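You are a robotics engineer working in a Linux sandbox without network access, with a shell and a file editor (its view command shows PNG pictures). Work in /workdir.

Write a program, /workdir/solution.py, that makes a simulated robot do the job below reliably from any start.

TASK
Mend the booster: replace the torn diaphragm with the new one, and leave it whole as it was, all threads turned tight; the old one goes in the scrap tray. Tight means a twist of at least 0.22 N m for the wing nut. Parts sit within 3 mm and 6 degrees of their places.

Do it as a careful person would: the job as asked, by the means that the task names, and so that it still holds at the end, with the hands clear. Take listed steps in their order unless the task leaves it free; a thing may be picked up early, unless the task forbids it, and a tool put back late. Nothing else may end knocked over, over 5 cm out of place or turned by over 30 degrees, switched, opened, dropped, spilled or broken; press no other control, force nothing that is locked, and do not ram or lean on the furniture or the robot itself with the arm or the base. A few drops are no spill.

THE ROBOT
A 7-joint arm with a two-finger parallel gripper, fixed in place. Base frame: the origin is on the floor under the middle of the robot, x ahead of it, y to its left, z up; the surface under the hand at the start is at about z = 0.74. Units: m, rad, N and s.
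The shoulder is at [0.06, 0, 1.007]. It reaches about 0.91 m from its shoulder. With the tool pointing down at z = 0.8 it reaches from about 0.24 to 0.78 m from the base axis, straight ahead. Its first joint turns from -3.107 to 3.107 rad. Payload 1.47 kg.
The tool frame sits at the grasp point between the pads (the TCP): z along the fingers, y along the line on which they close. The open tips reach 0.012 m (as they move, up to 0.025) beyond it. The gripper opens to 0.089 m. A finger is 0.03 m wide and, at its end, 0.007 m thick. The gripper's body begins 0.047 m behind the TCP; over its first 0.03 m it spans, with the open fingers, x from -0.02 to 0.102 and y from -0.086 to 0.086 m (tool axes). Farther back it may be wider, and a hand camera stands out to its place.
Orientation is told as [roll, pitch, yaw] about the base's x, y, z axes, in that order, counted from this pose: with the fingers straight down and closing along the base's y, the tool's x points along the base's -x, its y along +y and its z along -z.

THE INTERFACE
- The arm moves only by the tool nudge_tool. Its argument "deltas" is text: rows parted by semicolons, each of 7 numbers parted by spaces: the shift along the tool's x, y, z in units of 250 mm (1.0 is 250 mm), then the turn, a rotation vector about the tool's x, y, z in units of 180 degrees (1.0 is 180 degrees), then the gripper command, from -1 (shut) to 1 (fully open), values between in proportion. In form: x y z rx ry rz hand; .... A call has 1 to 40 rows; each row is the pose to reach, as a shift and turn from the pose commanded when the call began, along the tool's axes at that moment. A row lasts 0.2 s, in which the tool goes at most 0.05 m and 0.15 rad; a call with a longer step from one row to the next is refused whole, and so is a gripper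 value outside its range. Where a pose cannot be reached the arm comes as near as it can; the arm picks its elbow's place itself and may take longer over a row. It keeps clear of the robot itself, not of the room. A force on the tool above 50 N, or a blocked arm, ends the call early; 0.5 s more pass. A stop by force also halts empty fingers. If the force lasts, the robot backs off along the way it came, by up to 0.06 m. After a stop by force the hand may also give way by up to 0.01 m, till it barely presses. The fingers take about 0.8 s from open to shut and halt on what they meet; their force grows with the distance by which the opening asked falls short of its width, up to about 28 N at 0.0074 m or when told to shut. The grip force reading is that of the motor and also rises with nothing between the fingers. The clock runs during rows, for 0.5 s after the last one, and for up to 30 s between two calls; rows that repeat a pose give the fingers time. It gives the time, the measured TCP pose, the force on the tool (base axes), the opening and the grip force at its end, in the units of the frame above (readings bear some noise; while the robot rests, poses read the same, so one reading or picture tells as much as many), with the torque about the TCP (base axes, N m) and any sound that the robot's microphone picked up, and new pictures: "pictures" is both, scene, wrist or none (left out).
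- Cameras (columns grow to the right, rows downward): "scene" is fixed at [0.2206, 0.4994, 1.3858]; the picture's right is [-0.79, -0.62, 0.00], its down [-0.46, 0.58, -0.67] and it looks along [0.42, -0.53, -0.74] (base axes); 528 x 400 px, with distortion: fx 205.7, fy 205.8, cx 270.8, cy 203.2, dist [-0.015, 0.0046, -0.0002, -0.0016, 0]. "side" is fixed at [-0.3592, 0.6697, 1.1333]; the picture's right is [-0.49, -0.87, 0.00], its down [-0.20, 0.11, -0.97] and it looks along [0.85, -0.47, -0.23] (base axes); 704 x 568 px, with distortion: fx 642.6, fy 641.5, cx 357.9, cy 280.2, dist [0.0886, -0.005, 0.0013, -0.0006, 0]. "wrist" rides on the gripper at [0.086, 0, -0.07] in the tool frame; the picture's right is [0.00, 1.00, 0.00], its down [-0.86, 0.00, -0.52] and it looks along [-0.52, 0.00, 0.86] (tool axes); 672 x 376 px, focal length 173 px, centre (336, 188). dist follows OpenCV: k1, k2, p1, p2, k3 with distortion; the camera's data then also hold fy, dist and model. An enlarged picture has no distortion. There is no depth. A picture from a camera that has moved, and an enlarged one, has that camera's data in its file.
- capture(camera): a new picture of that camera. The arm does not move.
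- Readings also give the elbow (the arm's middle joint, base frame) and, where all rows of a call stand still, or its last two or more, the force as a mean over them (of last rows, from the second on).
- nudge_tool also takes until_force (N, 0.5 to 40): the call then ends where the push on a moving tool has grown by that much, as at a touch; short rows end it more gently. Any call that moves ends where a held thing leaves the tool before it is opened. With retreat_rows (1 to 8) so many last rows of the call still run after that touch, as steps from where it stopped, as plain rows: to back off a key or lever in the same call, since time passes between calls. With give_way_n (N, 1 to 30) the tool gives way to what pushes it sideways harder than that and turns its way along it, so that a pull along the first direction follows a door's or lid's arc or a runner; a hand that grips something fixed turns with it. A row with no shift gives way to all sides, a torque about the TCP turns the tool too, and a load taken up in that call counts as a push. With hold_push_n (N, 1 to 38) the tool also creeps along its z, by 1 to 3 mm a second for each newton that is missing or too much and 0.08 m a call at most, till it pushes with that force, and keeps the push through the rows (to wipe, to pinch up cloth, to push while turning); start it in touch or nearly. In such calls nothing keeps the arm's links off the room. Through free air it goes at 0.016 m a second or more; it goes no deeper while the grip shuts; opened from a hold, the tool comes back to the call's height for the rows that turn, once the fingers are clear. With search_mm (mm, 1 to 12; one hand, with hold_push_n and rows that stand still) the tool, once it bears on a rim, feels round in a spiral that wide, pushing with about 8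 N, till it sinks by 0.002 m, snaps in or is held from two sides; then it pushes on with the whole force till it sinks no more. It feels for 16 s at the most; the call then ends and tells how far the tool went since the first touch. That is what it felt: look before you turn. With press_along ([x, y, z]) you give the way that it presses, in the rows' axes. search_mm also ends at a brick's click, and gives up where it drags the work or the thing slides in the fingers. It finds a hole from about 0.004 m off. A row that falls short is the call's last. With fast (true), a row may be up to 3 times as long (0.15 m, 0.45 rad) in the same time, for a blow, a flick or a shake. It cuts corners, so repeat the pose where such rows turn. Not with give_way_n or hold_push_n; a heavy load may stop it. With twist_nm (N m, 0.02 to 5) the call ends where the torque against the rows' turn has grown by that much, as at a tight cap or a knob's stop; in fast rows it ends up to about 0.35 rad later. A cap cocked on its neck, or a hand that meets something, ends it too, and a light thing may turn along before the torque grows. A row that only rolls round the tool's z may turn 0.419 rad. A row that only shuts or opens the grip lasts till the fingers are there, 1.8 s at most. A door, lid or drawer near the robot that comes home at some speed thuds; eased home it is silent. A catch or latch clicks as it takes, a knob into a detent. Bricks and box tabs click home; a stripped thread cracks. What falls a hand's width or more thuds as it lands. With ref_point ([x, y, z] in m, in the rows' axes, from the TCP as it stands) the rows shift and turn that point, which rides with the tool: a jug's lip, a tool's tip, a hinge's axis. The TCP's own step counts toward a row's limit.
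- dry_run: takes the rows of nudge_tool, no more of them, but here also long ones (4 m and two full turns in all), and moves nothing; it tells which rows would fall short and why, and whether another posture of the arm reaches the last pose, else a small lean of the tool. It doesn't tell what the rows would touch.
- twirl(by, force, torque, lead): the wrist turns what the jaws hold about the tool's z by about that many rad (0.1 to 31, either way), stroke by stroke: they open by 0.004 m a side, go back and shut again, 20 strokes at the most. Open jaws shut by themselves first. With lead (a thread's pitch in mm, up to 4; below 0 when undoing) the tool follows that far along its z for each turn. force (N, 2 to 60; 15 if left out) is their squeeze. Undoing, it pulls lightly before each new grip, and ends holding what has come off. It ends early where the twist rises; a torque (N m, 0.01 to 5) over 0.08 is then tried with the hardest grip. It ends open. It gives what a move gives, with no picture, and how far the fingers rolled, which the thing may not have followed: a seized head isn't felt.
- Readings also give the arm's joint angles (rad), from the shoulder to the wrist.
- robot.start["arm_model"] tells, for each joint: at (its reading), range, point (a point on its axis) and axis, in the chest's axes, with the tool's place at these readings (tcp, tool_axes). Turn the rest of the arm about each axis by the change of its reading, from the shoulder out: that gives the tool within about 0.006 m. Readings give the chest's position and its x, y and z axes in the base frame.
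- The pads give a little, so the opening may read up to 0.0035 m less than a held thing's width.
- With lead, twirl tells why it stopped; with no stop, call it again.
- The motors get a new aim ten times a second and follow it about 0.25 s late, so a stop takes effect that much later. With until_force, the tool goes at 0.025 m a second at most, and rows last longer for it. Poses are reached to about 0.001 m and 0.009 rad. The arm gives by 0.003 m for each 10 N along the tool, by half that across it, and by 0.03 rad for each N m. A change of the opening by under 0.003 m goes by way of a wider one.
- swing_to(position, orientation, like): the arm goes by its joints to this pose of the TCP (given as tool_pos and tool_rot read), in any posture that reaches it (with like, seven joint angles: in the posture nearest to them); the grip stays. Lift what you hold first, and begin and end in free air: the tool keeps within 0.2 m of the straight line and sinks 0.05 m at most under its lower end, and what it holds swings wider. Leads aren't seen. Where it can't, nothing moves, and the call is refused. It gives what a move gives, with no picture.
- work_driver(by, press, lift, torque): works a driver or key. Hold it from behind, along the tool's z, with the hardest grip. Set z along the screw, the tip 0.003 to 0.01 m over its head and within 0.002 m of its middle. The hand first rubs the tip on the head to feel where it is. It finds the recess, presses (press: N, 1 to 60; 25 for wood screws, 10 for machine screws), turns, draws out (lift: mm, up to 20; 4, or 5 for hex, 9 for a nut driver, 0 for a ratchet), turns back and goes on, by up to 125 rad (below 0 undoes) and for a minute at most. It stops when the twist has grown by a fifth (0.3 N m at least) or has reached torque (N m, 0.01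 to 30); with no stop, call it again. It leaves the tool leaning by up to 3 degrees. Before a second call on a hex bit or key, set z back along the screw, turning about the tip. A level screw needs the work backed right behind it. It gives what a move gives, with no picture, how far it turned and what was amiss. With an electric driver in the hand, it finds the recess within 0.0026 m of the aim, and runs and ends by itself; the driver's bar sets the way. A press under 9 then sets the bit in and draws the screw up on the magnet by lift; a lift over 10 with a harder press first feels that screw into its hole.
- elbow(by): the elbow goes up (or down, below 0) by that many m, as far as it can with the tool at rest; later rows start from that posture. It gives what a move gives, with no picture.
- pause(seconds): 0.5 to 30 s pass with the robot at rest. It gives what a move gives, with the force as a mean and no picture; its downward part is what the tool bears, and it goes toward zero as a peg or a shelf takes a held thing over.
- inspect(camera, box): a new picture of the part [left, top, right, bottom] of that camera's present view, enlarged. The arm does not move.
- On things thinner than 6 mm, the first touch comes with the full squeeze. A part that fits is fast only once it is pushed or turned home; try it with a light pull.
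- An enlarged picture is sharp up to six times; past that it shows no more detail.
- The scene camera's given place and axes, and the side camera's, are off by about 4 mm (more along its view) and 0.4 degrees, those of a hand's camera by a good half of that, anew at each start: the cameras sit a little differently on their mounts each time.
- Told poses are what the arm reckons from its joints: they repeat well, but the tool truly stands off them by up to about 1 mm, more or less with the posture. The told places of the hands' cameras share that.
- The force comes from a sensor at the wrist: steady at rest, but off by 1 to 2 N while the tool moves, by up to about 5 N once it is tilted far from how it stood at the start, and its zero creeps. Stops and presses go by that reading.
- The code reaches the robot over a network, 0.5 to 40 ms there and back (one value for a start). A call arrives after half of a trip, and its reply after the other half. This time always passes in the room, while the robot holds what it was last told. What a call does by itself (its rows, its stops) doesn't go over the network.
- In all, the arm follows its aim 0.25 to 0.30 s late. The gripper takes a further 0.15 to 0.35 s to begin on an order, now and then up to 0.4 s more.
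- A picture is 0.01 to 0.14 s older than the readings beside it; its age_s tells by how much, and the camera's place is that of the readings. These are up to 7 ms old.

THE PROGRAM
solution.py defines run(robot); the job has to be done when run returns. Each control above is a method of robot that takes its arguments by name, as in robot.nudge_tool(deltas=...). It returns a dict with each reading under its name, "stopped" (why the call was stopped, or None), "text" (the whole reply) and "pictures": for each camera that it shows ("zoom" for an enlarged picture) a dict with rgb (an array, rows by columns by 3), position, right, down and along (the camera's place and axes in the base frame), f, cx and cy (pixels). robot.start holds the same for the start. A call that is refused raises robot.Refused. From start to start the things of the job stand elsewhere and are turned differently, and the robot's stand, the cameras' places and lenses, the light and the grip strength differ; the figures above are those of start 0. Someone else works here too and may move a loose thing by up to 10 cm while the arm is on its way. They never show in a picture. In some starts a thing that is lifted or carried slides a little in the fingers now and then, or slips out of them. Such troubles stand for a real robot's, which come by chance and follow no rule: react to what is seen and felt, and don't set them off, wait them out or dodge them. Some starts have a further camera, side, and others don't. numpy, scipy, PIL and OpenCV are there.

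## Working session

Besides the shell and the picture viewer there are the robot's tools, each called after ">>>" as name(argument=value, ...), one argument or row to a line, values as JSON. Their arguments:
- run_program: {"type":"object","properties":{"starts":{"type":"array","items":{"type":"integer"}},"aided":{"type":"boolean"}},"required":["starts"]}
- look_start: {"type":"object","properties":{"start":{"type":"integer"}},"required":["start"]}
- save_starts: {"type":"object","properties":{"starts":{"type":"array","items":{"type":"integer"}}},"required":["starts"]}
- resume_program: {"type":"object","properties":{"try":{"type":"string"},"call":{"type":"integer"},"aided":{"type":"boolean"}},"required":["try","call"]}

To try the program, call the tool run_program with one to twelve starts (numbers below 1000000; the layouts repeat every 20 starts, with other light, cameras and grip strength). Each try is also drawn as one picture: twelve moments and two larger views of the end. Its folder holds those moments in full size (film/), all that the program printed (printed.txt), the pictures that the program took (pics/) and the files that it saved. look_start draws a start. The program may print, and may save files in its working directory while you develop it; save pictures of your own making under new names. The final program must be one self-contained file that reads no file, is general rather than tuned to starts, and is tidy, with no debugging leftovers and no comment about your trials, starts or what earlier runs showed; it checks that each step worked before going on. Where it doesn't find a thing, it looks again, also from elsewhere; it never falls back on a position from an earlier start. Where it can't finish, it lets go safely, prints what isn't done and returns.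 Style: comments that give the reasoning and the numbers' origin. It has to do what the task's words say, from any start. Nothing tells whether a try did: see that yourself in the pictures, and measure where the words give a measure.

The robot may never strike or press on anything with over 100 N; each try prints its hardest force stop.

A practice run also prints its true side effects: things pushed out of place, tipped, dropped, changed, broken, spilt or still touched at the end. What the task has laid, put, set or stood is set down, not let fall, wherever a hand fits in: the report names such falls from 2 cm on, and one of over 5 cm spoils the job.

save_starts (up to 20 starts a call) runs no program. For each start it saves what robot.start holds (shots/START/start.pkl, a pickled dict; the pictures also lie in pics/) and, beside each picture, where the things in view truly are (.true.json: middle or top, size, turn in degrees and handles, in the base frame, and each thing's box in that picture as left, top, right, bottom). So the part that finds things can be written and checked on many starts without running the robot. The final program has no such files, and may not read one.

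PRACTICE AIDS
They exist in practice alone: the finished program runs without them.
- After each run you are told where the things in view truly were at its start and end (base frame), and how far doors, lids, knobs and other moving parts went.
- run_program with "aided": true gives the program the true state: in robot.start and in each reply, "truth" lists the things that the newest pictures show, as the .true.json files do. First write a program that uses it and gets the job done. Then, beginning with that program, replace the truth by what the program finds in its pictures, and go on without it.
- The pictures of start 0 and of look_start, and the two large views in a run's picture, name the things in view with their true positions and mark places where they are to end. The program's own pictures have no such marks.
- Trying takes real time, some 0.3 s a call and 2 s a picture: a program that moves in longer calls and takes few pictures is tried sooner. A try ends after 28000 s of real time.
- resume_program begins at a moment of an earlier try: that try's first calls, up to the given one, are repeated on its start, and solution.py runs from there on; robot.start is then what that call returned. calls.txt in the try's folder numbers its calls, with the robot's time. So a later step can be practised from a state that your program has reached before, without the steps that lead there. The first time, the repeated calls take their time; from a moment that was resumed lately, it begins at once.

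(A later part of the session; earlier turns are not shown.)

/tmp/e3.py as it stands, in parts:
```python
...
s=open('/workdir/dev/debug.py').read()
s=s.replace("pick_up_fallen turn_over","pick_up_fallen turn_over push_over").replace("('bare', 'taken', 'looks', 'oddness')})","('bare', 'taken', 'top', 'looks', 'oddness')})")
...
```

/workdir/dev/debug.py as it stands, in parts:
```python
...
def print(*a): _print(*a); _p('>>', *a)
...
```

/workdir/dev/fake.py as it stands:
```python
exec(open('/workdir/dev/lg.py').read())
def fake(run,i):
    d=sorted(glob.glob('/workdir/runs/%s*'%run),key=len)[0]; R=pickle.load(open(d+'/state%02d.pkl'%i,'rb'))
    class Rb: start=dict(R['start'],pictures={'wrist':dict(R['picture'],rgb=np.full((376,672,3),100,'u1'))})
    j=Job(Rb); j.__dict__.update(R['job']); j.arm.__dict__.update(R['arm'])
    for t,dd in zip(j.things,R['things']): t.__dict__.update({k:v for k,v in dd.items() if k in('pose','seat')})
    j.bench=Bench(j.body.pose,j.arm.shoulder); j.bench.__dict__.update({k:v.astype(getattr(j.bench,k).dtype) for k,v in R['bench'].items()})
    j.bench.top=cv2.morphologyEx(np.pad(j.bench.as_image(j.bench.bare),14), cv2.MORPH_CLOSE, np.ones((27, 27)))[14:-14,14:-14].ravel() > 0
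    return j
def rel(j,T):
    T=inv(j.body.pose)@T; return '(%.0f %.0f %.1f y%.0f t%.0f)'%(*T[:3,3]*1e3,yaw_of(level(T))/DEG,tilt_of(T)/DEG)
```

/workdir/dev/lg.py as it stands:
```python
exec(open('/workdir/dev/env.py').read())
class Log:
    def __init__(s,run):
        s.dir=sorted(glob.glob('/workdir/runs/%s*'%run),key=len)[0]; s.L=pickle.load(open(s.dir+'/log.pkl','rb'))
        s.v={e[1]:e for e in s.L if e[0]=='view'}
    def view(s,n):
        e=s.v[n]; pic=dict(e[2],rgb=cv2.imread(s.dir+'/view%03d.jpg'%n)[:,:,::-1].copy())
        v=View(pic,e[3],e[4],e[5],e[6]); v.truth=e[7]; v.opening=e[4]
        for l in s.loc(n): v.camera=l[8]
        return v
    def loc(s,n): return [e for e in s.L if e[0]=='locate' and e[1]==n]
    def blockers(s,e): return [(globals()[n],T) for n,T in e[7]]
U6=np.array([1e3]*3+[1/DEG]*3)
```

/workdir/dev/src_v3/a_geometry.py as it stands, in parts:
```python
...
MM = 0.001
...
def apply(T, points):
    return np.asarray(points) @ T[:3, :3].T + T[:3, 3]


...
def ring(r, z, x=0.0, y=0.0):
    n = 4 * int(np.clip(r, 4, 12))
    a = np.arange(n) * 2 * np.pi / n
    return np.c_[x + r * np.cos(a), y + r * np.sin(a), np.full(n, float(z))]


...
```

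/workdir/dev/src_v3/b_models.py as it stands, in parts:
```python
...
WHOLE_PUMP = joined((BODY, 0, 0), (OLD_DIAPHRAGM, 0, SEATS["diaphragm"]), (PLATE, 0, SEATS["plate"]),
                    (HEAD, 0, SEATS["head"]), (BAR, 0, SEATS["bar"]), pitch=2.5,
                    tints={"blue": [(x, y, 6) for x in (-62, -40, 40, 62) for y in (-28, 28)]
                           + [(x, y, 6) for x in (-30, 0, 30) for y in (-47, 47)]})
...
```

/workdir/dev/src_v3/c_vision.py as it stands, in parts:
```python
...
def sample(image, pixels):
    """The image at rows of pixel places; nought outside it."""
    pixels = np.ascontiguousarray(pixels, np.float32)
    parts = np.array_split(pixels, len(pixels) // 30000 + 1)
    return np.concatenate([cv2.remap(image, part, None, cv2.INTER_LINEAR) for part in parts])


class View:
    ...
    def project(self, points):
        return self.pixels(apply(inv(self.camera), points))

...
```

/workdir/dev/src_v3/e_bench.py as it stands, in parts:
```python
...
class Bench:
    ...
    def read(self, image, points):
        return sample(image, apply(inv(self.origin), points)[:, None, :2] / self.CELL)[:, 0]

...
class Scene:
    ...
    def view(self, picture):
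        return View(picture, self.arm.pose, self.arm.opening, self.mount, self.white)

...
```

```bash
cd /workdir; for s in 0 1 13 16 19 2 6 7; do echo "== $s"; grep -E "#### |recognise.*q0\.[4-9]|Could not|push_over|pick_up_fallen" runs/026_start$s/log.txt | awk '{$1="";print}' | grep -v "practice drop" | cut -c1-150 | awk '/DROP/{n=0} {n++; if(n<=7)print}' ; done > /tmp/o; grep -c . /tmp/o; sed -n 1,130p /tmp/o
```

```text
284
== 0
 c211 #### DROP new diaphragm real
 c229 recognise new diaphragm (-62.6 -62.8 0.0 y44.9 t0.0) -> (-51.7 -50.4 26.6 y89.9 t89.3) q0.40
 c239 recognise new diaphragm (18.4 -60.2 0.0 y88.4 t0.0) -> (4.4 -50.4 25.5 y89.7 t88.8) q0.40
 c288 pick_up_fallen new diaphragm
 c293 >> Could not practise new real: the fingers missed the fallen new diaphragm
 c320 recognise new diaphragm (-3.5 -62.3 0.0 y-90.0 t0.0) -> (-4.8 -50.4 25.7 y90.1 t89.3) q0.40
 c334 recognise new diaphragm (-32.7 61.2 0.0 y89.5 t0.0) -> (-28.7 51.0 25.5 y-89.6 t87.9) q0.44
 c388 #### DROP first wing nut real
 c425 recognise first wing nut (119.7 -140.4 0.0 y55.8 t0.0) -> (125.9 -131.6 9.0 y-17.8 t91.6) q0.66
 c425 pick_up_fallen first wing nut
 c439 >> Could not practise nut0 real: the part slipped out of the fingers
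 c451 recognise first wing nut (-45.7 -127.0 0.0 y34.1 t0.0) -> (-36.9 -121.1 8.2 y-74.1 t90.0) q0.60
 c482 recognise first wing nut (55.8 41.7 0.0 y30.8 t0.0) -> (63.9 48.1 11.4 y-39.2 t117.8) q0.44
 c525 pick_up_fallen first wing nut
 c561 #### DROP valve plate real
 c580 recognise valve plate (-69.0 6.9 0.0 y44.9 t0.0) -> (-64.7 -6.2 29.3 y-108.0 t106.7) q0.41
 c599 recognise valve plate (-224.1 64.5 0.0 y-87.0 t0.0) -> (-218.1 53.9 25.4 y-159.8 t87.2) q0.40
 c603 recognise valve plate (31.4 66.5 0.0 y88.8 t0.0) -> (21.9 68.6 23.8 y22.1 t89.5) q0.48
 c609 recognise valve plate (23.9 -73.7 0.0 y-90.6 t0.0) -> (13.1 -55.3 12.7 y10.3 t91.7) q0.41
 c613 recognise valve plate (-26.4 -73.5 0.0 y-90.3 t0.0) -> (-25.1 -55.0 22.6 y4.1 t91.7) q0.40
 c645 recognise valve plate (292.8 -59.9 0.0 y88.9 t0.0) -> (294.0 -52.1 27.8 y-5.3 t88.4) q0.42
 c731 #### DROP pump head real
 c764 #### OK pump head truth [0.295, 0.236, 0.756] y-45.0 t0
 c764 #### DROP clamp bar real
 c798 recognise clamp bar (-101.6 77.7 0.0 y-0.0 t0.0) -> (-117.8 59.9 12.1 y179.9 t91.3) q0.43
 c804 recognise clamp bar (-124.7 77.7 0.0 y-0.0 t0.0) -> (-118.0 58.6 7.6 y179.9 t91.5) q0.50
 c808 recognise clamp bar (13.4 -59.8 0.0 y-90.2 t0.0) -> (12.6 -61.0 23.7 y-152.4 t105.3) q0.42
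 c818 recognise clamp bar (118.4 58.6 0.0 y0.1 t0.0) -> (130.1 79.0 14.0 y0.1 t91.6) q0.50
 c838 recognise clamp bar (22.4 -60.9 0.0 y-90.6 t0.0) -> (12.1 -61.5 19.2 y152.4 t103.2) q0.42
 c859 recognise clamp bar (-6.2 -55.7 0.0 y-89.9 t0.0) -> (15.1 -65.2 5.8 y-180.0 t100.8) q0.70
 c1269 #### DROP second wing nut real
 c1277 recognise second wing nut (-59.3 -41.3 0.0 y128.2 t0.0) -> (-65.1 -47.8 11.5 y136.6 t119.6) q0.42
 c1285 recognise second wing nut (-163.8 -5.3 0.0 y35.7 t0.0) -> (-155.8 1.4 9.1 y-36.9 t91.2) q0.58
 c1347 pick_up_fallen second wing nut
 c1355 >> Could not practise nut1 real: the part slipped out of the fingers
 c1363 recognise second wing nut (-157.3 4.4 0.0 y44.9 t0.0) -> (-158.2 3.8 9.4 y-47.4 t89.9) q0.59
 c1379 recognise second wing nut (-166.5 -1.8 0.0 y28.6 t0.0) -> (-158.1 4.0 9.1 y-38.6 t91.4) q0.64
 c1415 #### DROP pump head real
 c1446 recognise pump head (46.8 -94.1 0.0 y-8.1 t0.0) -> (46.4 -94.0 0.0 y-7.8 t0.0) q0.64
 c1464 #### OK pump head truth [0.365, 0.194, 0.756] y-45.0 t0
== 1
 c209 #### DROP new diaphragm real
 c253 recognise new diaphragm (-44.3 59.7 0.0 y-89.9 t0.0) -> (-35.4 57.4 28.1 y-59.5 t104.2) q0.41
 c261 recognise new diaphragm (192.8 60.0 0.0 y-90.3 t0.0) -> (214.7 51.0 9.9 y-70.5 t86.5) q0.40
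 c267 recognise new diaphragm (20.4 -63.9 0.0 y-90.0 t0.0) -> (2.4 -50.8 25.2 y90.2 t89.2) q0.41
 c271 recognise new diaphragm (-26.7 -63.9 0.0 y-89.7 t0.0) -> (-45.1 -50.3 25.9 y90.2 t89.2) q0.41
 c281 recognise new diaphragm (-4.0 41.4 0.0 y-90.1 t0.0) -> (0.3 56.2 22.1 y-106.2 t102.9) q0.44
 c287 recognise new diaphragm (-224.7 -75.7 0.0 y-90.5 t0.0) -> (-215.5 -65.2 22.2 y130.9 t179.8) q0.47
== 13
 c216 #### DROP new diaphragm real
 c237 recognise new diaphragm (-0.0 0.0 78.5 y0.0 t0.0) -> (-13.2 0.8 82.0 y75.5 t26.1) q0.82
 c237 >> Could not practise new real: the hand has no room to take the new diaphragm
 c240 >> Could not practise new real: the hand has no room to take the new diaphragm
 c241 #### DROP first wing nut real
 c308 recognise first wing nut (25.6 -154.7 0.0 y143.6 t0.0) -> (25.2 -161.3 0.0 y118.7 t0.0) q0.76
 c326 #### OK first wing nut truth [0.565, 0.061, 0.751] y-89.0 t0 [0.566, -0.062, 0.751] y-91.0 t0
 c326 #### DROP valve plate real
 c345 recognise valve plate (65.0 -60.7 0.0 y90.1 t0.0) -> (50.0 -75.4 24.9 y-162.3 t104.8) q0.42
 c352 recognise valve plate (-41.6 -61.4 0.0 y90.5 t0.0) -> (-34.8 -68.3 25.1 y157.2 t88.3) q0.40
 c356 recognise valve plate (165.5 -60.9 0.0 y90.4 t0.0) -> (181.1 -81.4 16.8 y148.5 t91.7) q0.41
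 c360 recognise valve plate (25.0 -62.1 0.0 y-92.5 t0.0) -> (13.2 -54.9 11.6 y19.0 t88.6) q0.46
 c369 recognise valve plate (136.9 -61.3 0.0 y90.6 t0.0) -> (161.3 -81.3 17.0 y150.3 t91.2) q0.43
 c373 recognise valve plate (3.4 -61.4 0.0 y-89.2 t0.0) -> (9.2 -54.6 11.1 y-15.4 t88.7) q0.42
 c579 #### DROP pump head real
 c601 recognise pump head (-90.3 -132.0 0.0 y-58.2 t0.0) -> (-87.2 -136.9 32.1 y160.2 t134.0) q0.53
 c636 pick_up_fallen pump head
 c657 recognise pump head (-157.6 -125.4 0.0 y90.1 t0.0) -> (-157.7 -115.3 0.0 y68.0 t0.0) q0.72
 c675 #### OK pump head truth [0.565, 0.161, 0.756] y-90.0 t0
 c675 #### DROP clamp bar real
 c695 recognise clamp bar (-55.4 2.3 0.0 y90.1 t0.0) -> (-60.9 7.0 -1.5 y90.2 t1.8) q0.48
 c715 recognise clamp bar (-183.3 77.5 0.0 y0.0 t0.0) -> (-173.6 58.9 9.2 y-179.9 t88.4) q0.44
 c723 recognise clamp bar (-20.2 57.5 0.0 y-90.2 t0.0) -> (-8.3 66.1 4.1 y-0.7 t89.5) q0.57
 c727 recognise clamp bar (74.0 74.5 0.0 y-92.3 t0.0) -> (89.1 86.6 15.2 y-34.1 t73.0) q0.44
 c737 recognise clamp bar (-38.8 79.3 0.0 y-2.3 t0.0) -> (-39.0 78.8 -1.6 y-2.4 t3.7) q0.42
 c741 recognise clamp bar (-64.9 80.3 0.0 y-2.3 t0.0) -> (-65.0 79.6 -2.4 y-2.4 t3.4) q0.42
 c807 #### DROP second wing nut real
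 c860 recognise second wing nut (40.1 37.2 0.0 y66.0 t0.0) -> (63.6 48.8 10.7 y-47.9 t117.3) q0.42
 c898 pick_up_fallen second wing nut
 c898 >> Could not practise nut1 real: the hand gets no proper grip on the second wing nut
 c992 >> Could not practise nut1 real: the second wing nut is nowhere to be seen
 c1060 >> Could not practise nut1 real: the second wing nut is nowhere to be seen
 c1061 #### DROP pump head real
 c1079 recognise pump head (-104.4 -63.6 0.0 y90.1 t0.0) -> (-124.1 -74.9 0.0 y14.0 t0.0) q0.69
 c1100 recognise pump head (20.0 -140.0 0.0 y90.1 t0.0) -> (21.0 -141.6 3.4 y-179.7 t8.6) q0.69
 c1100 #### OK pump head truth [0.522, -0.02, 0.76] y90.0 t9
== 16
 c205 #### DROP new diaphragm real
 c309 >> Could not practise new real: the new diaphragm is nowhere to be seen
 c385 >> Could not practise new real: the new diaphragm is nowhere to be seen
 c386 #### DROP first wing nut real
 c420 recognise first wing nut (-59.2 -23.5 0.0 y68.6 t0.0) -> (-55.5 -13.2 9.4 y1.6 t91.5) q0.44
 c424 recognise first wing nut (77.0 -136.6 0.0 y161.6 t0.0) -> (77.2 -136.1 0.0 y162.1 t0.0) q0.70
 c442 #### OK first wing nut truth [0.592, 0.26, 0.753] y68.0 t90 [0.615, 0.08, 0.751] y-90.0 t0
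 c442 #### DROP valve plate real
 c488 recognise valve plate (-4.2 60.8 0.0 y89.5 t0.0) -> (6.4 68.1 26.1 y-31.2 t88.9) q0.42
 c492 recognise valve plate (29.2 60.6 0.0 y89.8 t0.0) -> (29.7 68.0 22.6 y-19.0 t88.9) q0.45
 c506 recognise valve plate (-33.8 -73.4 0.0 y-90.2 t0.0) -> (-22.5 -55.7 22.4 y10.9 t91.4) q0.40
 c558 pick_up_fallen valve plate
 c558 push_over valve plate
 c558 >> Could not practise plate real: the hand has no room to tip the valve plate over
 c996 #### DROP pump head real
 c1052 >> Could not practise head real: the pump head is nowhere to be seen
 c1091 >> Could not practise head real: the pump head is nowhere to be seen
 c1092 #### DROP clamp bar real
 c1114 recognise clamp bar (-77.4 89.4 0.0 y32.7 t0.0) -> (-76.8 89.7 -0.0 y32.6 t1.5) q0.64
 c1115 >> Could not practise bar real: the arm does not reach that far
 c1121 >> Could not practise bar real: the arm does not reach that far
 c1123 #### DROP second wing nut real
 c1137 recognise second wing nut (-61.2 -22.1 0.0 y67.4 t0.0) -> (-54.8 -13.7 9.6 y-0.9 t88.2) q0.49
 c1163 recognise second wing nut (-69.7 -23.5 0.0 y146.1 t0.0) -> (-56.4 -15.2 9.5 y0.8 t89.6) q0.50
 c1167 recognise second wing nut (-70.3 -63.8 0.0 y17.1 t0.0) -> (-64.8 -47.6 12.6 y137.2 t129.1) q0.41
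 c1180 recognise second wing nut (-77.8 -15.8 0.0 y-44.2 t0.0) -> (-56.3 -13.6 13.7 y1.4 t91.0) q0.58
 c1184 recognise second wing nut (-71.1 -9.1 0.0 y-2.0 t0.0) -> (-54.4 -13.8 7.7 y-2.3 t89.4) q0.49
 c1201 pick_up_fallen second wing nut
== 19
 c199 #### DROP new diaphragm real
 c238 recognise new diaphragm (77.9 -21.6 0.0 y-0.3 t0.0) -> (89.1 -13.7 29.2 y6.3 t84.0) q0.43
 c242 recognise new diaphragm (78.1 -8.1 0.0 y-0.6 t0.0) -> (97.8 -13.6 34.2 y-1.5 t70.8) q0.40
 c252 recognise new diaphragm (137.1 -95.5 0.0 y8.6 t0.0) -> (136.4 -95.6 18.4 y144.6 t179.6) q0.65
 c252 pick_up_fallen new diaphragm
 c273 recognise new diaphragm (-211.6 -139.9 0.0 y44.9 t0.0) -> (-231.3 -140.6 26.0 y-11.0 t88.7) q0.65
 c273 pick_up_fallen new diaphragm
 c325 #### DROP first wing nut real
 c329 recognise first wing nut (-59.7 -100.5 0.0 y44.9 t0.0) -> (-72.1 -105.6 0.0 y26.2 t0.0) q0.72
 c365 recognise first wing nut (-26.9 -193.1 0.0 y89.9 t0.0) -> (-27.0 -182.6 8.2 y17.0 t90.4) q0.69
 c365 pick_up_fallen first wing nut
 c386 recognise first wing nut (-80.8 -119.6 0.0 y44.9 t0.0) -> (-68.2 -113.6 7.1 y58.5 t90.1) q0.68
 c386 pick_up_fallen first wing nut
 c397 >> Could not practise nut0 real: the part slipped out of the fingers
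```

```bash
cd /workdir; export OMP_NUM_THREADS=1; cat > /tmp/t.py <<'EOF'
exec(open('/workdir/dev/fake.py').read())
def inner(shape):
    pts=np.vstack([0.6*(s[::max(len(s)//6,1)]-s.mean(0))+s.mean(0) for s in shape.solids]); return pts
runs=sorted(os.path.basename(d) for d in glob.glob('/workdir/runs/018_*')+glob.glob('/workdir/runs/02[24]_*'))
for r in runs:
    g=Log(r); j=fake(r,1); H={}
    for e in g.L:
        if e[0]=='locate' and e[5]>0.6 and e[2] in('NUT','BAR','PLATE','HEAD','NEW_DIAPHRAGM','OLD_DIAPHRAGM') and g.v[e[1]][2]['f']>200 and e[4][2,3]<0.76:
            v=g.view(e[1]); c=np.log(sample(v.smooth,v.project(apply(e[4],inner(globals()[e[2]])*MM))[:,None])[:,0]+5)
            H.setdefault(e[2][:4],[]).append(c[:,0]-c[:,2])
            if e[2]=='NUT':
                c=np.log(sample(v.smooth,v.project(apply(e[4],ring(24,0)*MM))[:,None])[:,0]+5); H.setdefault('wood',[]).append(c[:,0]-c[:,2])
    v=g.view(2); c=np.log(sample(v.smooth,v.project(apply(j.body.pose,WHOLE_PUMP.tints['blue']*MM))[:,None])[:,0]+5); H['foot']=[c[:,0]-c[:,2]]
    print(r[4:],' '.join('%s %5.2f %5.2f'%(k,*np.percentile(np.concatenate(H[k]),[25,75])) for k in sorted(H)))
EOF
python3 /tmp/t.py
```

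```text
start24 BAR  0.01  0.03 HEAD -0.01  0.02 NEW_  0.02  0.03 NUT  0.01  0.10 OLD_  0.13  0.35 PLAT -0.10 -0.08 foot -0.34 -0.07 wood  0.19  0.24
start25 BAR -0.07 -0.05 HEAD -0.03 -0.00 NUT -0.02  0.09 PLAT -0.06 -0.05 foot -0.29 -0.06 wood  0.22  0.27
start26 BAR -0.08 -0.05 HEAD -0.10 -0.06 NEW_ -0.07  0.01 NUT -0.07  0.03 OLD_  0.02  0.28 PLAT -0.14 -0.11 foot -0.37 -0.13 wood  0.16  0.19
start27 foot -0.35 -0.10
start28 BAR -0.06  0.01 HEAD -0.05  0.00 NEW_ -0.03  0.03 NUT -0.05  0.08 OLD_  0.16  0.30 PLAT -0.08 -0.06 foot -0.32 -0.10 wood  0.21  0.26
start29 BAR -0.09 -0.06 HEAD -0.08 -0.04 NEW_ -0.04  0.02 NUT -0.07  0.07 OLD_  0.15  0.26 PLAT -0.13 -0.11 foot -0.38 -0.12 wood  0.16  0.22
start30 BAR -0.08 -0.05 HEAD -0.08 -0.06 NEW_ -0.05 -0.03 NUT -0.07  0.02 OLD_  0.14  0.23 PLAT -0.15 -0.08 foot -0.38 -0.13 wood  0.14  0.18
start31 BAR -0.08 -0.05 HEAD -0.11 -0.07 NEW_ -0.09 -0.03 NUT -0.07  0.02 OLD_ -0.02  0.16 PLAT -0.14 -0.11 foot -0.36 -0.16 wood  0.15  0.19
start32 BAR -0.07 -0.05 HEAD -0.11 -0.06 NEW_ -0.08 -0.00 NUT -0.07  0.03 OLD_  0.01  0.19 PLAT -0.13 -0.11 foot -0.37 -0.14 wood  0.14  0.20
start33 BAR -0.16 -0.06 HEAD -0.09 -0.05 NEW_ -0.06 -0.01 NUT -0.10  0.04 OLD_  0.02  0.22 PLAT -0.13 -0.11 foot -0.38 -0.13 wood  0.18  0.21
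start34 BAR -0.01  0.04 HEAD -0.02  0.03 NEW_  0.00  0.04 NUT  0.01  0.08 OLD_  0.13  0.32 PLAT -0.11 -0.08 foot -0.35 -0.08 wood  0.22  0.26
start35 BAR -0.05 -0.01 HEAD -0.07 -0.00 NEW_ -0.03  0.05 NUT -0.03  0.05 OLD_  0.05  0.23 PLAT -0.10 -0.06 foot -0.30 -0.10 wood  0.18  0.24
start25 BAR -0.06 -0.00 HEAD -0.05 -0.00 NEW_ -0.01  0.05 NUT -0.02  0.08 OLD_  0.17  0.25 PLAT -0.08 -0.06 foot -0.29 -0.06 wood  0.22  0.26
start27 BAR -0.06 -0.02 HEAD -0.06 -0.02 NEW_ -0.02  0.03 NUT -0.05  0.05 OLD_  0.06  0.23 PLAT -0.11 -0.06 foot -0.34 -0.12 wood  0.20  0.24
start36 BAR -0.15 -0.11 HEAD -0.15 -0.11 NEW_ -0.11 -0.07 NUT -0.14 -0.03 OLD_ -0.02  0.15 PLAT -0.21 -0.16 foot -0.43 -0.21 wood  0.09  0.12
start37 BAR  0.04  0.06 HEAD -0.01  0.04 NEW_  0.04  0.08 NUT  0.04  0.11 OLD_  0.14  0.27 PLAT -0.06 -0.02 foot -0.28 -0.06 wood  0.24  0.27
start38 BAR  0.04  0.13 HEAD -0.00  0.05 NEW_  0.02  0.10 NUT  0.05  0.13 OLD_  0.16  0.42 PLAT -0.06 -0.04 foot -0.27 -0.05 wood  0.24  0.28
start39 BAR -0.08 -0.01 HEAD -0.02  0.02 NEW_  0.01  0.02 NUT -0.03  0.07 OLD_  0.13  0.35 PLAT -0.09 -0.05 foot -0.28 -0.06 wood  0.16  0.20
start40 BAR -0.06 -0.01 HEAD -0.04 -0.00 NEW_ -0.01  0.04 NUT -0.03  0.08 OLD_  0.06  0.23 PLAT -0.09 -0.06 foot -0.30 -0.10 wood  0.20  0.24
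start41 BAR -0.17 -0.08 HEAD -0.11 -0.08 NEW_ -0.08 -0.02 NUT -0.11  0.01 OLD_  0.01  0.19 PLAT -0.17 -0.14 foot -0.37 -0.15 wood  0.16  0.21
start42 BAR -0.12 -0.00 HEAD -0.06  0.00 NEW_ -0.01  0.04 NUT -0.05  0.07 OLD_  0.08  0.23 PLAT -0.08 -0.06 foot -0.31 -0.10 wood  0.20  0.24
start43 BAR -0.11 -0.08 HEAD -0.12 -0.06 NEW_ -0.08 -0.05 NUT -0.11 -0.00 OLD_  0.09  0.23 PLAT -0.18 -0.17 foot -0.39 -0.16 wood  0.10  0.14
start44 BAR -0.11 -0.03 HEAD -0.06 -0.02 NEW_ -0.02  0.04 NUT -0.04  0.06 OLD_  0.16  0.23 PLAT -0.09 -0.07 foot -0.30 -0.07 wood  0.21  0.26
start45 BAR -0.11  0.01 HEAD -0.05 -0.00 NEW_ -0.00  0.05 NUT -0.02  0.09 OLD_  0.07  0.32 PLAT -0.06 -0.04 foot -0.30 -0.06 wood  0.22  0.27
start46 BAR -0.08 -0.05 HEAD -0.10 -0.07 NEW_ -0.09 -0.02 NUT -0.08  0.00 OLD_  0.02  0.23 PLAT -0.16 -0.14 foot -0.39 -0.15 wood  0.13  0.17
start47 BAR -0.02 -0.01 HEAD -0.03  0.02 NEW_  0.02  0.04 NUT -0.01  0.06 OLD_  0.09  0.21 PLAT -0.10 -0.04 foot -0.32 -0.08 wood  0.19  0.22
start48 BAR -0.10 -0.03 HEAD -0.09 -0.03 NEW_ -0.06  0.02 NUT -0.05  0.03 OLD_  0.11  0.21 PLAT -0.12 -0.10 foot -0.33 -0.12 wood  0.15  0.20
start49 BAR -0.13 -0.07 HEAD -0.10 -0.06 NEW_ -0.06  0.01 NUT -0.10  0.04 OLD_  0.14  0.21 PLAT -0.14 -0.12 foot -0.37 -0.13 wood  0.15  0.22
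start50 BAR -0.09 -0.03 HEAD -0.05 -0.01 NEW_ -0.03  0.04 NUT -0.04  0.05 OLD_  0.14  0.23 PLAT -0.09 -0.07 foot -0.30 -0.09 wood  0.18  0.22
start51 BAR -0.05 -0.02 HEAD -0.02  0.01 NEW_ -0.00  0.04 NUT -0.05  0.08 OLD_  0.07  0.23 PLAT -0.10 -0.07 foot -0.32 -0.10 wood  0.19  0.23
start52 BAR -0.10 -0.08 HEAD -0.08 -0.05 NEW_ -0.06 -0.02 NUT -0.08  0.03 OLD_  0.13  0.22 PLAT -0.15 -0.13 foot -0.38 -0.13 wood  0.16  0.21
start53 BAR -0.10  0.00 HEAD -0.02  0.03 NEW_ -0.00  0.05 NUT -0.07  0.09 OLD_  0.17  0.28 PLAT -0.06 -0.05 foot -0.28 -0.05 wood  0.24  0.28
start54 BAR -0.02  0.01 HEAD -0.07 -0.01 NEW_ -0.02  0.04 NUT -0.02  0.07 OLD_  0.08  0.33 PLAT -0.09 -0.07 foot -0.30 -0.09 wood  0.21  0.26
start55 BAR -0.12 -0.03 HEAD -0.08 -0.03 NEW_ -0.04  0.00 NUT -0.09  0.03 OLD_  0.09  0.27 PLAT -0.13 -0.09 foot -0.35 -0.13 wood  0.18  0.22
start56 BAR -0.11 -0.04 HEAD -0.11 -0.06 NEW_ -0.06 -0.03 NUT -0.09  0.01 OLD_  0.06  0.24 PLAT -0.14 -0.11 foot -0.36 -0.08 wood  0.14  0.17
start57 BAR -0.10 -0.00 HEAD -0.07 -0.04 NEW_ -0.05  0.02 NUT -0.03  0.06 OLD_  0.04  0.22 PLAT -0.11 -0.08 foot -0.34 -0.12 wood  0.19  0.21
```

```bash
cd /workdir; ls; wc -l src/*.py; cat dev/build.sh; cat src/a_geometry.py src/b_models.py
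```

```text
dev
pics
runs
shots
solution.py
src
start0
v
  209 src/a_geometry.py
  100 src/b_models.py
  226 src/c_vision.py
  154 src/d_arm.py
  467 src/e_bench.py
  557 src/f_job.py
 1713 total
#!/bin/bash
# build.sh [final]
cd /workdir
python3 - "$@" <<'PY'
import glob,sys
s='\n\n\n'.join(open(f).read().strip('\n') for f in sorted(glob.glob('src/*.py')))+'\n'
if 'final' not in sys.argv: s+=open('dev/debug.py').read()
for a in sys.argv[1:]:
    if a.endswith('.py'): s+=open(a).read()
open('solution.py','w').write(s); compile(s,'solution.py','exec'); print(len(s.split('\n')),'lines')
PY
import contextlib
import copy
import functools
import itertools

import cv2
import numpy as np
from scipy.spatial import ConvexHull
from scipy.spatial.transform import Rotation

MM = 0.001
DEG = np.pi / 180


# --------------------------------------------------------------------------------------
# Poses are 4 x 4 matrices.
# --------------------------------------------------------------------------------------

def pose(x=0.0, y=0.0, z=0.0, yaw=0.0):
    c, s = np.cos(yaw), np.sin(yaw)
    return np.array([[c, -s, 0, x], [s, c, 0, y], [0, 0, 1, z], [0, 0, 0, 1.0]])


def step(six):
    """The pose of a shift and a rotation vector; many of them give many poses."""
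    six = np.asarray(six, float)
    out = np.zeros(six.shape[:-1] + (4, 4))
    out[..., :3, :3] = Rotation.from_rotvec(six[..., 3:]).as_matrix()
    out[..., :3, 3] = six[..., :3]
    out[..., 3, 3] = 1
    return out


def unstep(T):
    return np.r_[T[:3, 3], Rotation.from_matrix(T[:3, :3]).as_rotvec()]


def inv(T):
    return np.linalg.inv(T)


def apply(T, points):
    return np.asarray(points) @ T[:3, :3].T + T[:3, 3]


def raised(T, by):
    return pose(z=by) @ T


def at_height(T, z):
    return raised(T, z - T[2, 3])


def yaw_of(T):
    return np.arctan2(T[1, 0], T[0, 0])


def tilt_of(T):
    return np.arccos(np.clip(T[2, 2], -1, 1))


def level(T):
    """The upright pose nearest to T."""
    return pose(*T[:3, 3], np.arctan2(T[1, 0] - T[0, 1], T[0, 0] + T[1, 1]))


def leaning(angle):
    """A turn about y; above 0 it lifts the hand's camera."""
    return step([0, 0, 0, 0, angle, 0])


def gap(A, B):
    """How far apart two poses are, seen from above."""
    return float(np.hypot(*(A[:2, 3] - B[:2, 3])))


def apart(poses, least=0.08):
    """Those of the poses that do not lie near an earlier one."""
    given = []
    for T in poses:
        if all(gap(T, other) > least for other in given):
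            given.append(T)
            yield T


def wrap(angle, period=2 * np.pi):
    return (angle + period / 2) % period - period / 2


def grid(*axes):
    return np.stack(np.meshgrid(*axes, indexing="ij"), -1).reshape(-1, len(axes))


def span(half, pitch):
    n = int(round(half / pitch))
    return np.arange(-n, n + 1) * pitch


# --------------------------------------------------------------------------------------
# Shapes serve both to fit outlines to pictures and to keep the hand clear of things.
# --------------------------------------------------------------------------------------

def ring(r, z, x=0.0, y=0.0):
    n = 4 * int(np.clip(r, 4, 12))
    a = np.arange(n) * 2 * np.pi / n
    return np.c_[x + r * np.cos(a), y + r * np.sin(a), np.full(n, float(z))]


def lathe(*profile, x=0.0, y=0.0):
    """A round solid from its (radius, height) pairs."""
    return np.vstack([ring(r, z, x, y) for r, z in profile])


def block(xs, ys, zs):
    return grid(xs, ys, zs).astype(float)


def rounded(half_x, half_y, r, z):
    """The outline of a rectangle with round corners."""
    a = np.radians([q + k for q in (0, 90, 180, 270) for k in (1, 22, 45, 68, 89)])
    x, y = np.cos(a), np.sin(a)
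    return np.c_[np.sign(x) * (half_x - r) + r * x, np.sign(y) * (half_y - r) + r * y, np.full(len(a), float(z))]


def both(*clouds):
    """Each cloud of points, and the same half a turn round."""
    return [c * s for c in clouds for s in ([1, 1, 1], [-1, -1, 1])]


class Shape:
    """Convex solids (point clouds) with closed lines and coloured spots on them, all given in mm.

    contrast: how much brighter its "light" spots are than its "dark" ones. paint: its colour, if it has but one."""

    def __init__(self, solids, lines=(), tints=None, contrast=1.0, paint=None, pitch=1.5):
        self.solids, self.lines, self.contrast, self.paint = list(solids), list(lines), contrast, paint
        self.tints = {name: np.asarray(spots, float) for name, spots in (tints or {}).items()}
        self.corners = np.vstack(self.solids) * MM
        self.radius = np.hypot(*self.corners[:, :2].T).max()
        self.planes, edges = [], []
        for cloud in self.solids:
            hull = ConvexHull(cloud)
            normals = hull.equations[:, :3]
            self.planes.append(np.unique(np.round(hull.equations * [1, 1, 1, MM], 7), axis=0))
            for i, k in itertools.product(range(len(normals)), range(3)):
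                j = hull.neighbors[i, k]
                if j > i and normals[i] @ normals[j] < 0.9999:
                    edges.append((*cloud[np.delete(hull.simplices[i], k)], normals[i], normals[j]))
        for line in self.lines:
            edges += [(a, b, np.zeros(3), np.zeros(3)) for a, b in zip(line, np.roll(line, 1, 0))]
        rows = []
        for a, b, left, right in edges:
            length = np.linalg.norm(b - a)
            n = max(1, int(round(length / pitch)))
            rows += [np.r_[(a + (b - a) * (k + 0.5) / n) * MM, (b - a) / n * MM, left, right] for k in range(n)]
        rows = np.array(rows)
        # An edge shows only where no other solid lies against it or covers it.
        at, out = rows[:, :3], 0.3 * MM
        beside = [at + out * (a - 0.3 * b) for a, b in ((rows[:, 6:9], rows[:, 9:]), (rows[:, 9:], rows[:, 6:9]))]
        covered = np.minimum(*map(self.distance, beside)) < -0.01 * MM
        rows = rows[~covered & (self.distance(at) > -0.2 * MM)]
        self.points, self.runs, self.left, self.right = np.split(rows, 4, axis=1)

    def seen_from(self, T):
        """The same shape in other axes, in which its pose is T."""
        moved, turn = copy.copy(self), T[:3, :3].T
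        moved.corners, moved.points = apply(T, self.corners), apply(T, self.points)
        moved.runs, moved.left, moved.right = self.runs @ turn, self.left @ turn, self.right @ turn
        moved.planes = [p @ inv(T) for p in self.planes]
        moved.tints = {name: apply(T, spots * MM) / MM for name, spots in self.tints.items()}
        return moved

    def lowest(self, T):
        return (self.corners @ T[2, :3]).min() + T[2, 3]

    def footing(self, T):
        """The upright pose right under the middle of the shape at T."""
        corners = apply(T, self.corners)
        return pose(*(corners.min(0) + corners.max(0))[:2] / 2, self.lowest(T))

    def toppled(self, T):
        """Where the shape comes to lie when it tips from T onto its underside."""
        corners = apply(T, self.corners)
        pivot = corners[corners[:, 2].argmin()]
        return pose(*pivot, yaw_of(level(T))) @ pose(*-apply(inv(T), pivot)[:2])

    def distance(self, points):
        """A lower bound of the distance from each point to the shape; below 0 inside."""
        return np.min([(points @ p[:, :3].T + p[:, 3]).max(1) for p in self.planes], axis=0)

    def hides(self, points, eye, skin=0.15 * MM):
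        """Which points the shape, less a thin skin, hides from the eye."""
        hidden = np.zeros(len(points), bool)
        for p in self.planes:
            start = points @ p[:, :3].T + p[:, 3] + skin
            rate = (eye - points) @ p[:, :3].T + 1e-12
            cross = -start / rate
            enter = np.where(rate < 0, cross, 0).max(1).clip(0, None)
            leave = np.where(rate > 0, cross, 1).min(1).clip(None, 1)
            hidden |= enter < leave
        return hidden

    def outline(self, eye):
        """Which edge points show from the eye: silhouettes, folds of over 35 degrees, and lines."""
        ray = eye - self.points
        left, right = (ray * self.left).sum(1), (ray * self.right).sum(1)
        fold = (self.left * self.right).sum(1) < np.cos(35 * DEG)
        shown = np.flatnonzero((left * right < 0) | (fold & (left >= 0) & (right >= 0)))
        return shown[~self.hides(self.points[shown], eye)]
# --------------------------------------------------------------------------------------
# The things and the hand. Sizes (mm) were measured by fitting outlines to close pictures
# taken from several sides. Each thing's origin is the middle of its underside, and its
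# x runs along the line of the studs.
# --------------------------------------------------------------------------------------

STUD = 36          # the studs stand this far to either side of the pump's axis
STUD_TOP = 158.8
PISTONS = np.array([(13 * np.cos(a), 13 * np.sin(a)) for a in np.radians([90, 210, 330])])


def lugs(low, high):
    return both(lathe((8.5, low), (8.5, high), x=STUD), block((22, STUD), (-7, 7), (low, high)))


def barb(*profile):
    return lathe(*profile)[:, [0, 2, 1]] + [0, 0, 9.7]


def diaphragm(colour, contrast):
    on, between = np.c_[PISTONS, [18] * 3], np.c_[-1.3 * PISTONS, [18] * 3]
    return Shape([lathe((26, 6.4), (26, 16.6), (25, 17.5), (23, 18)), lathe((16, 0), (16, 6.4))],
                 [ring(6.55, 18, x, y) for x, y in PISTONS], {colour: on, "light": on, "dark": between}, contrast)


def joined(*placed, **looks):
    """One shape from (shape, x, z) triples."""
    return Shape([solid + [x, 0, z] for shape, x, z in placed for solid in shape.solids],
                 [line + [x, 0, z] for shape, x, z in placed for line in shape.lines], **looks)


BODY = Shape([block((-69.8, 69.8), (-54.8, 54.8), (0, 5.7)), lathe((28.5, 5.7), (28.5, 78.5))]
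             + both(*(lathe((7.2, 5.7), (7.2, 7.7), x=57, y=y) for y in (-42, 42)),
                    block((26, 44.7), (-9, 9), (62.8, 75)),
                    lathe((3, 75), (3, STUD_TOP - 1.3), (2, STUD_TOP), x=STUD)),
             [ring(17.1, 78.5)], pitch=2.5)

NEW_DIAPHRAGM = diaphragm("white", contrast=1.0)     # white pistons on black
OLD_DIAPHRAGM = diaphragm("ochre", contrast=0.15)    # ochre pistons on brown

VALVES = [(x, y, 14) for x in (-13, 13) for y in (-9, 9)]
PLATE = Shape([lathe((26, 0), (26, 14))] + lugs(3, 11),
              both(ring(3.65, 11, STUD)) + [ring(r, 14) for r in (5.55, 22.1, 23.6)]
              + [ring(5.55, z, x, y) for x, y, z in VALVES], tints={"red": VALVES})

HEAD = Shape([lathe((26, 0), (26, 15.7), (23.5, 18.2), (19, 20.9), (14, 22)), lathe((14, 16), (14, 31.8))]
             + lugs(0.6, 8.6) + both(barb((7.6, 22), (7.6, 33.5)), barb((5.7, 33.5), (5.7, 39), (4.3, 46))),
             both(ring(3.65, 8.6, STUD)),
             tints={"red": [(0, y, 12) for y in (31, 36, 41)], "blue": [(0, -y, 12) for y in (31, 36, 41)]})

BAR = Shape([block((-46.9, 46.9), (-9.9, 9.9), (0, 10))], both(ring(3.85, 10, STUD)))

WING = np.array([(x, y, z) for y in (-1.8, 1.8)
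                 for x, z in ((6, 2), (11, 3), (18, 12), (17.4, 20.3), (13.4, 21.3), (6.8, 11.4))])
NUT = Shape([lathe((7.55, 0), (7.55, 10.3), (6.95, 11.4))] + both(WING), [ring(3.4, 11.4)], pitch=1.0)

# Of the smooth tray only the silhouette shows; its walls matter to the fingers alone.
TRAY = Shape(both(block((-64, 64), (47.5, 50.5), (0, 24)), block((62.5, 66), (-49, 49), (0, 24)))
             + [block((-63, 63), (-48, 48), (0, 4))], pitch=3)
TRAY_OUTLINE = Shape([np.vstack([rounded(66.5 - inset, 51 - inset, 12.5 - inset, z)
                                 for inset, z in ((2, 0), (0, 21), (0.6, 22.5), (1.8, 23.3), (3, 23.5))])],
                     pitch=3, tints={"red": np.c_[grid((-48, 0, 48), (-34, 34)), [12] * 6]}, paint="red")
TRAY_FLOOR = 4 * MM

# Heights of the parts' undersides over the bench when the pump is whole.
SEATS = {"diaphragm": 72, "plate": 90, "head": 104, "bar": 136, "nut": 146}
WHOLE_PUMP = joined((BODY, 0, 0), (OLD_DIAPHRAGM, 0, SEATS["diaphragm"]), (PLATE, 0, SEATS["plate"]),
                    (HEAD, 0, SEATS["head"]), (BAR, 0, SEATS["bar"]), pitch=2.5,
                    tints={"blue": [(x, y, 6) for x in (-62, -40, 40, 62) for y in (-28, 28)]
                           + [(x, y, 6) for x in (-30, 0, 30) for y in (-47, 47)]})

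# The hand's frame is the tool's, turned upright: z points up, the jaws close along y, and
# the camera stands out on the -x side.
FLIP = np.diag([-1.0, 1, -1, 1])
OPEN = 0.0888


def tip_reach(opening):
    """How far the fingertips reach beyond the TCP; the fingers swing on links of 55 mm."""
    def swing(width):
        return np.sqrt(0.055 ** 2 - (width / 2 - 0.0089) ** 2)
    return 0.012 + swing(opening) - swing(OPEN)


@functools.lru_cache(None)
def hand_shape(opening_mm, whole):
    """The fingers and the palm, which hide things from the camera; if whole, also the rest of the hand."""
    y, tip, share = opening_mm / 2, -tip_reach(opening_mm * MM) / MM, opening_mm * MM / OPEN
    link = np.vstack([block((-14, 14), (y + 3, y + 19), (tip + 38, tip + 52)),
                      block((-14, 14), (52 + 34 * share,), (37 + 28 * share,)), block((-14, 14), (12, 50), (70,))])
    solids = both(block((-15.5, 15.5), (y, y + 6.5), (tip, tip + 40)),
                  block((-10, 10), (y + 6, y + 14), (tip + 9, tip + 45)), link)
    solids.append(np.vstack([block((-22, 22), (-51, 51), (45,)), block((-37, 37), (-51, 51), (150,))]))
    if whole:
        solids += [block((33, 56), (-25, 25), (80, 116)), block((-110, -75), (-13, 13), (63, 96)),
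                   block((-85, -37), (-13, 13), (88, 125)), lathe((45, 150), (45, 295))]
    return Shape(solids, pitch=6)


OPEN_HAND = hand_shape(round(OPEN / MM), True)
```

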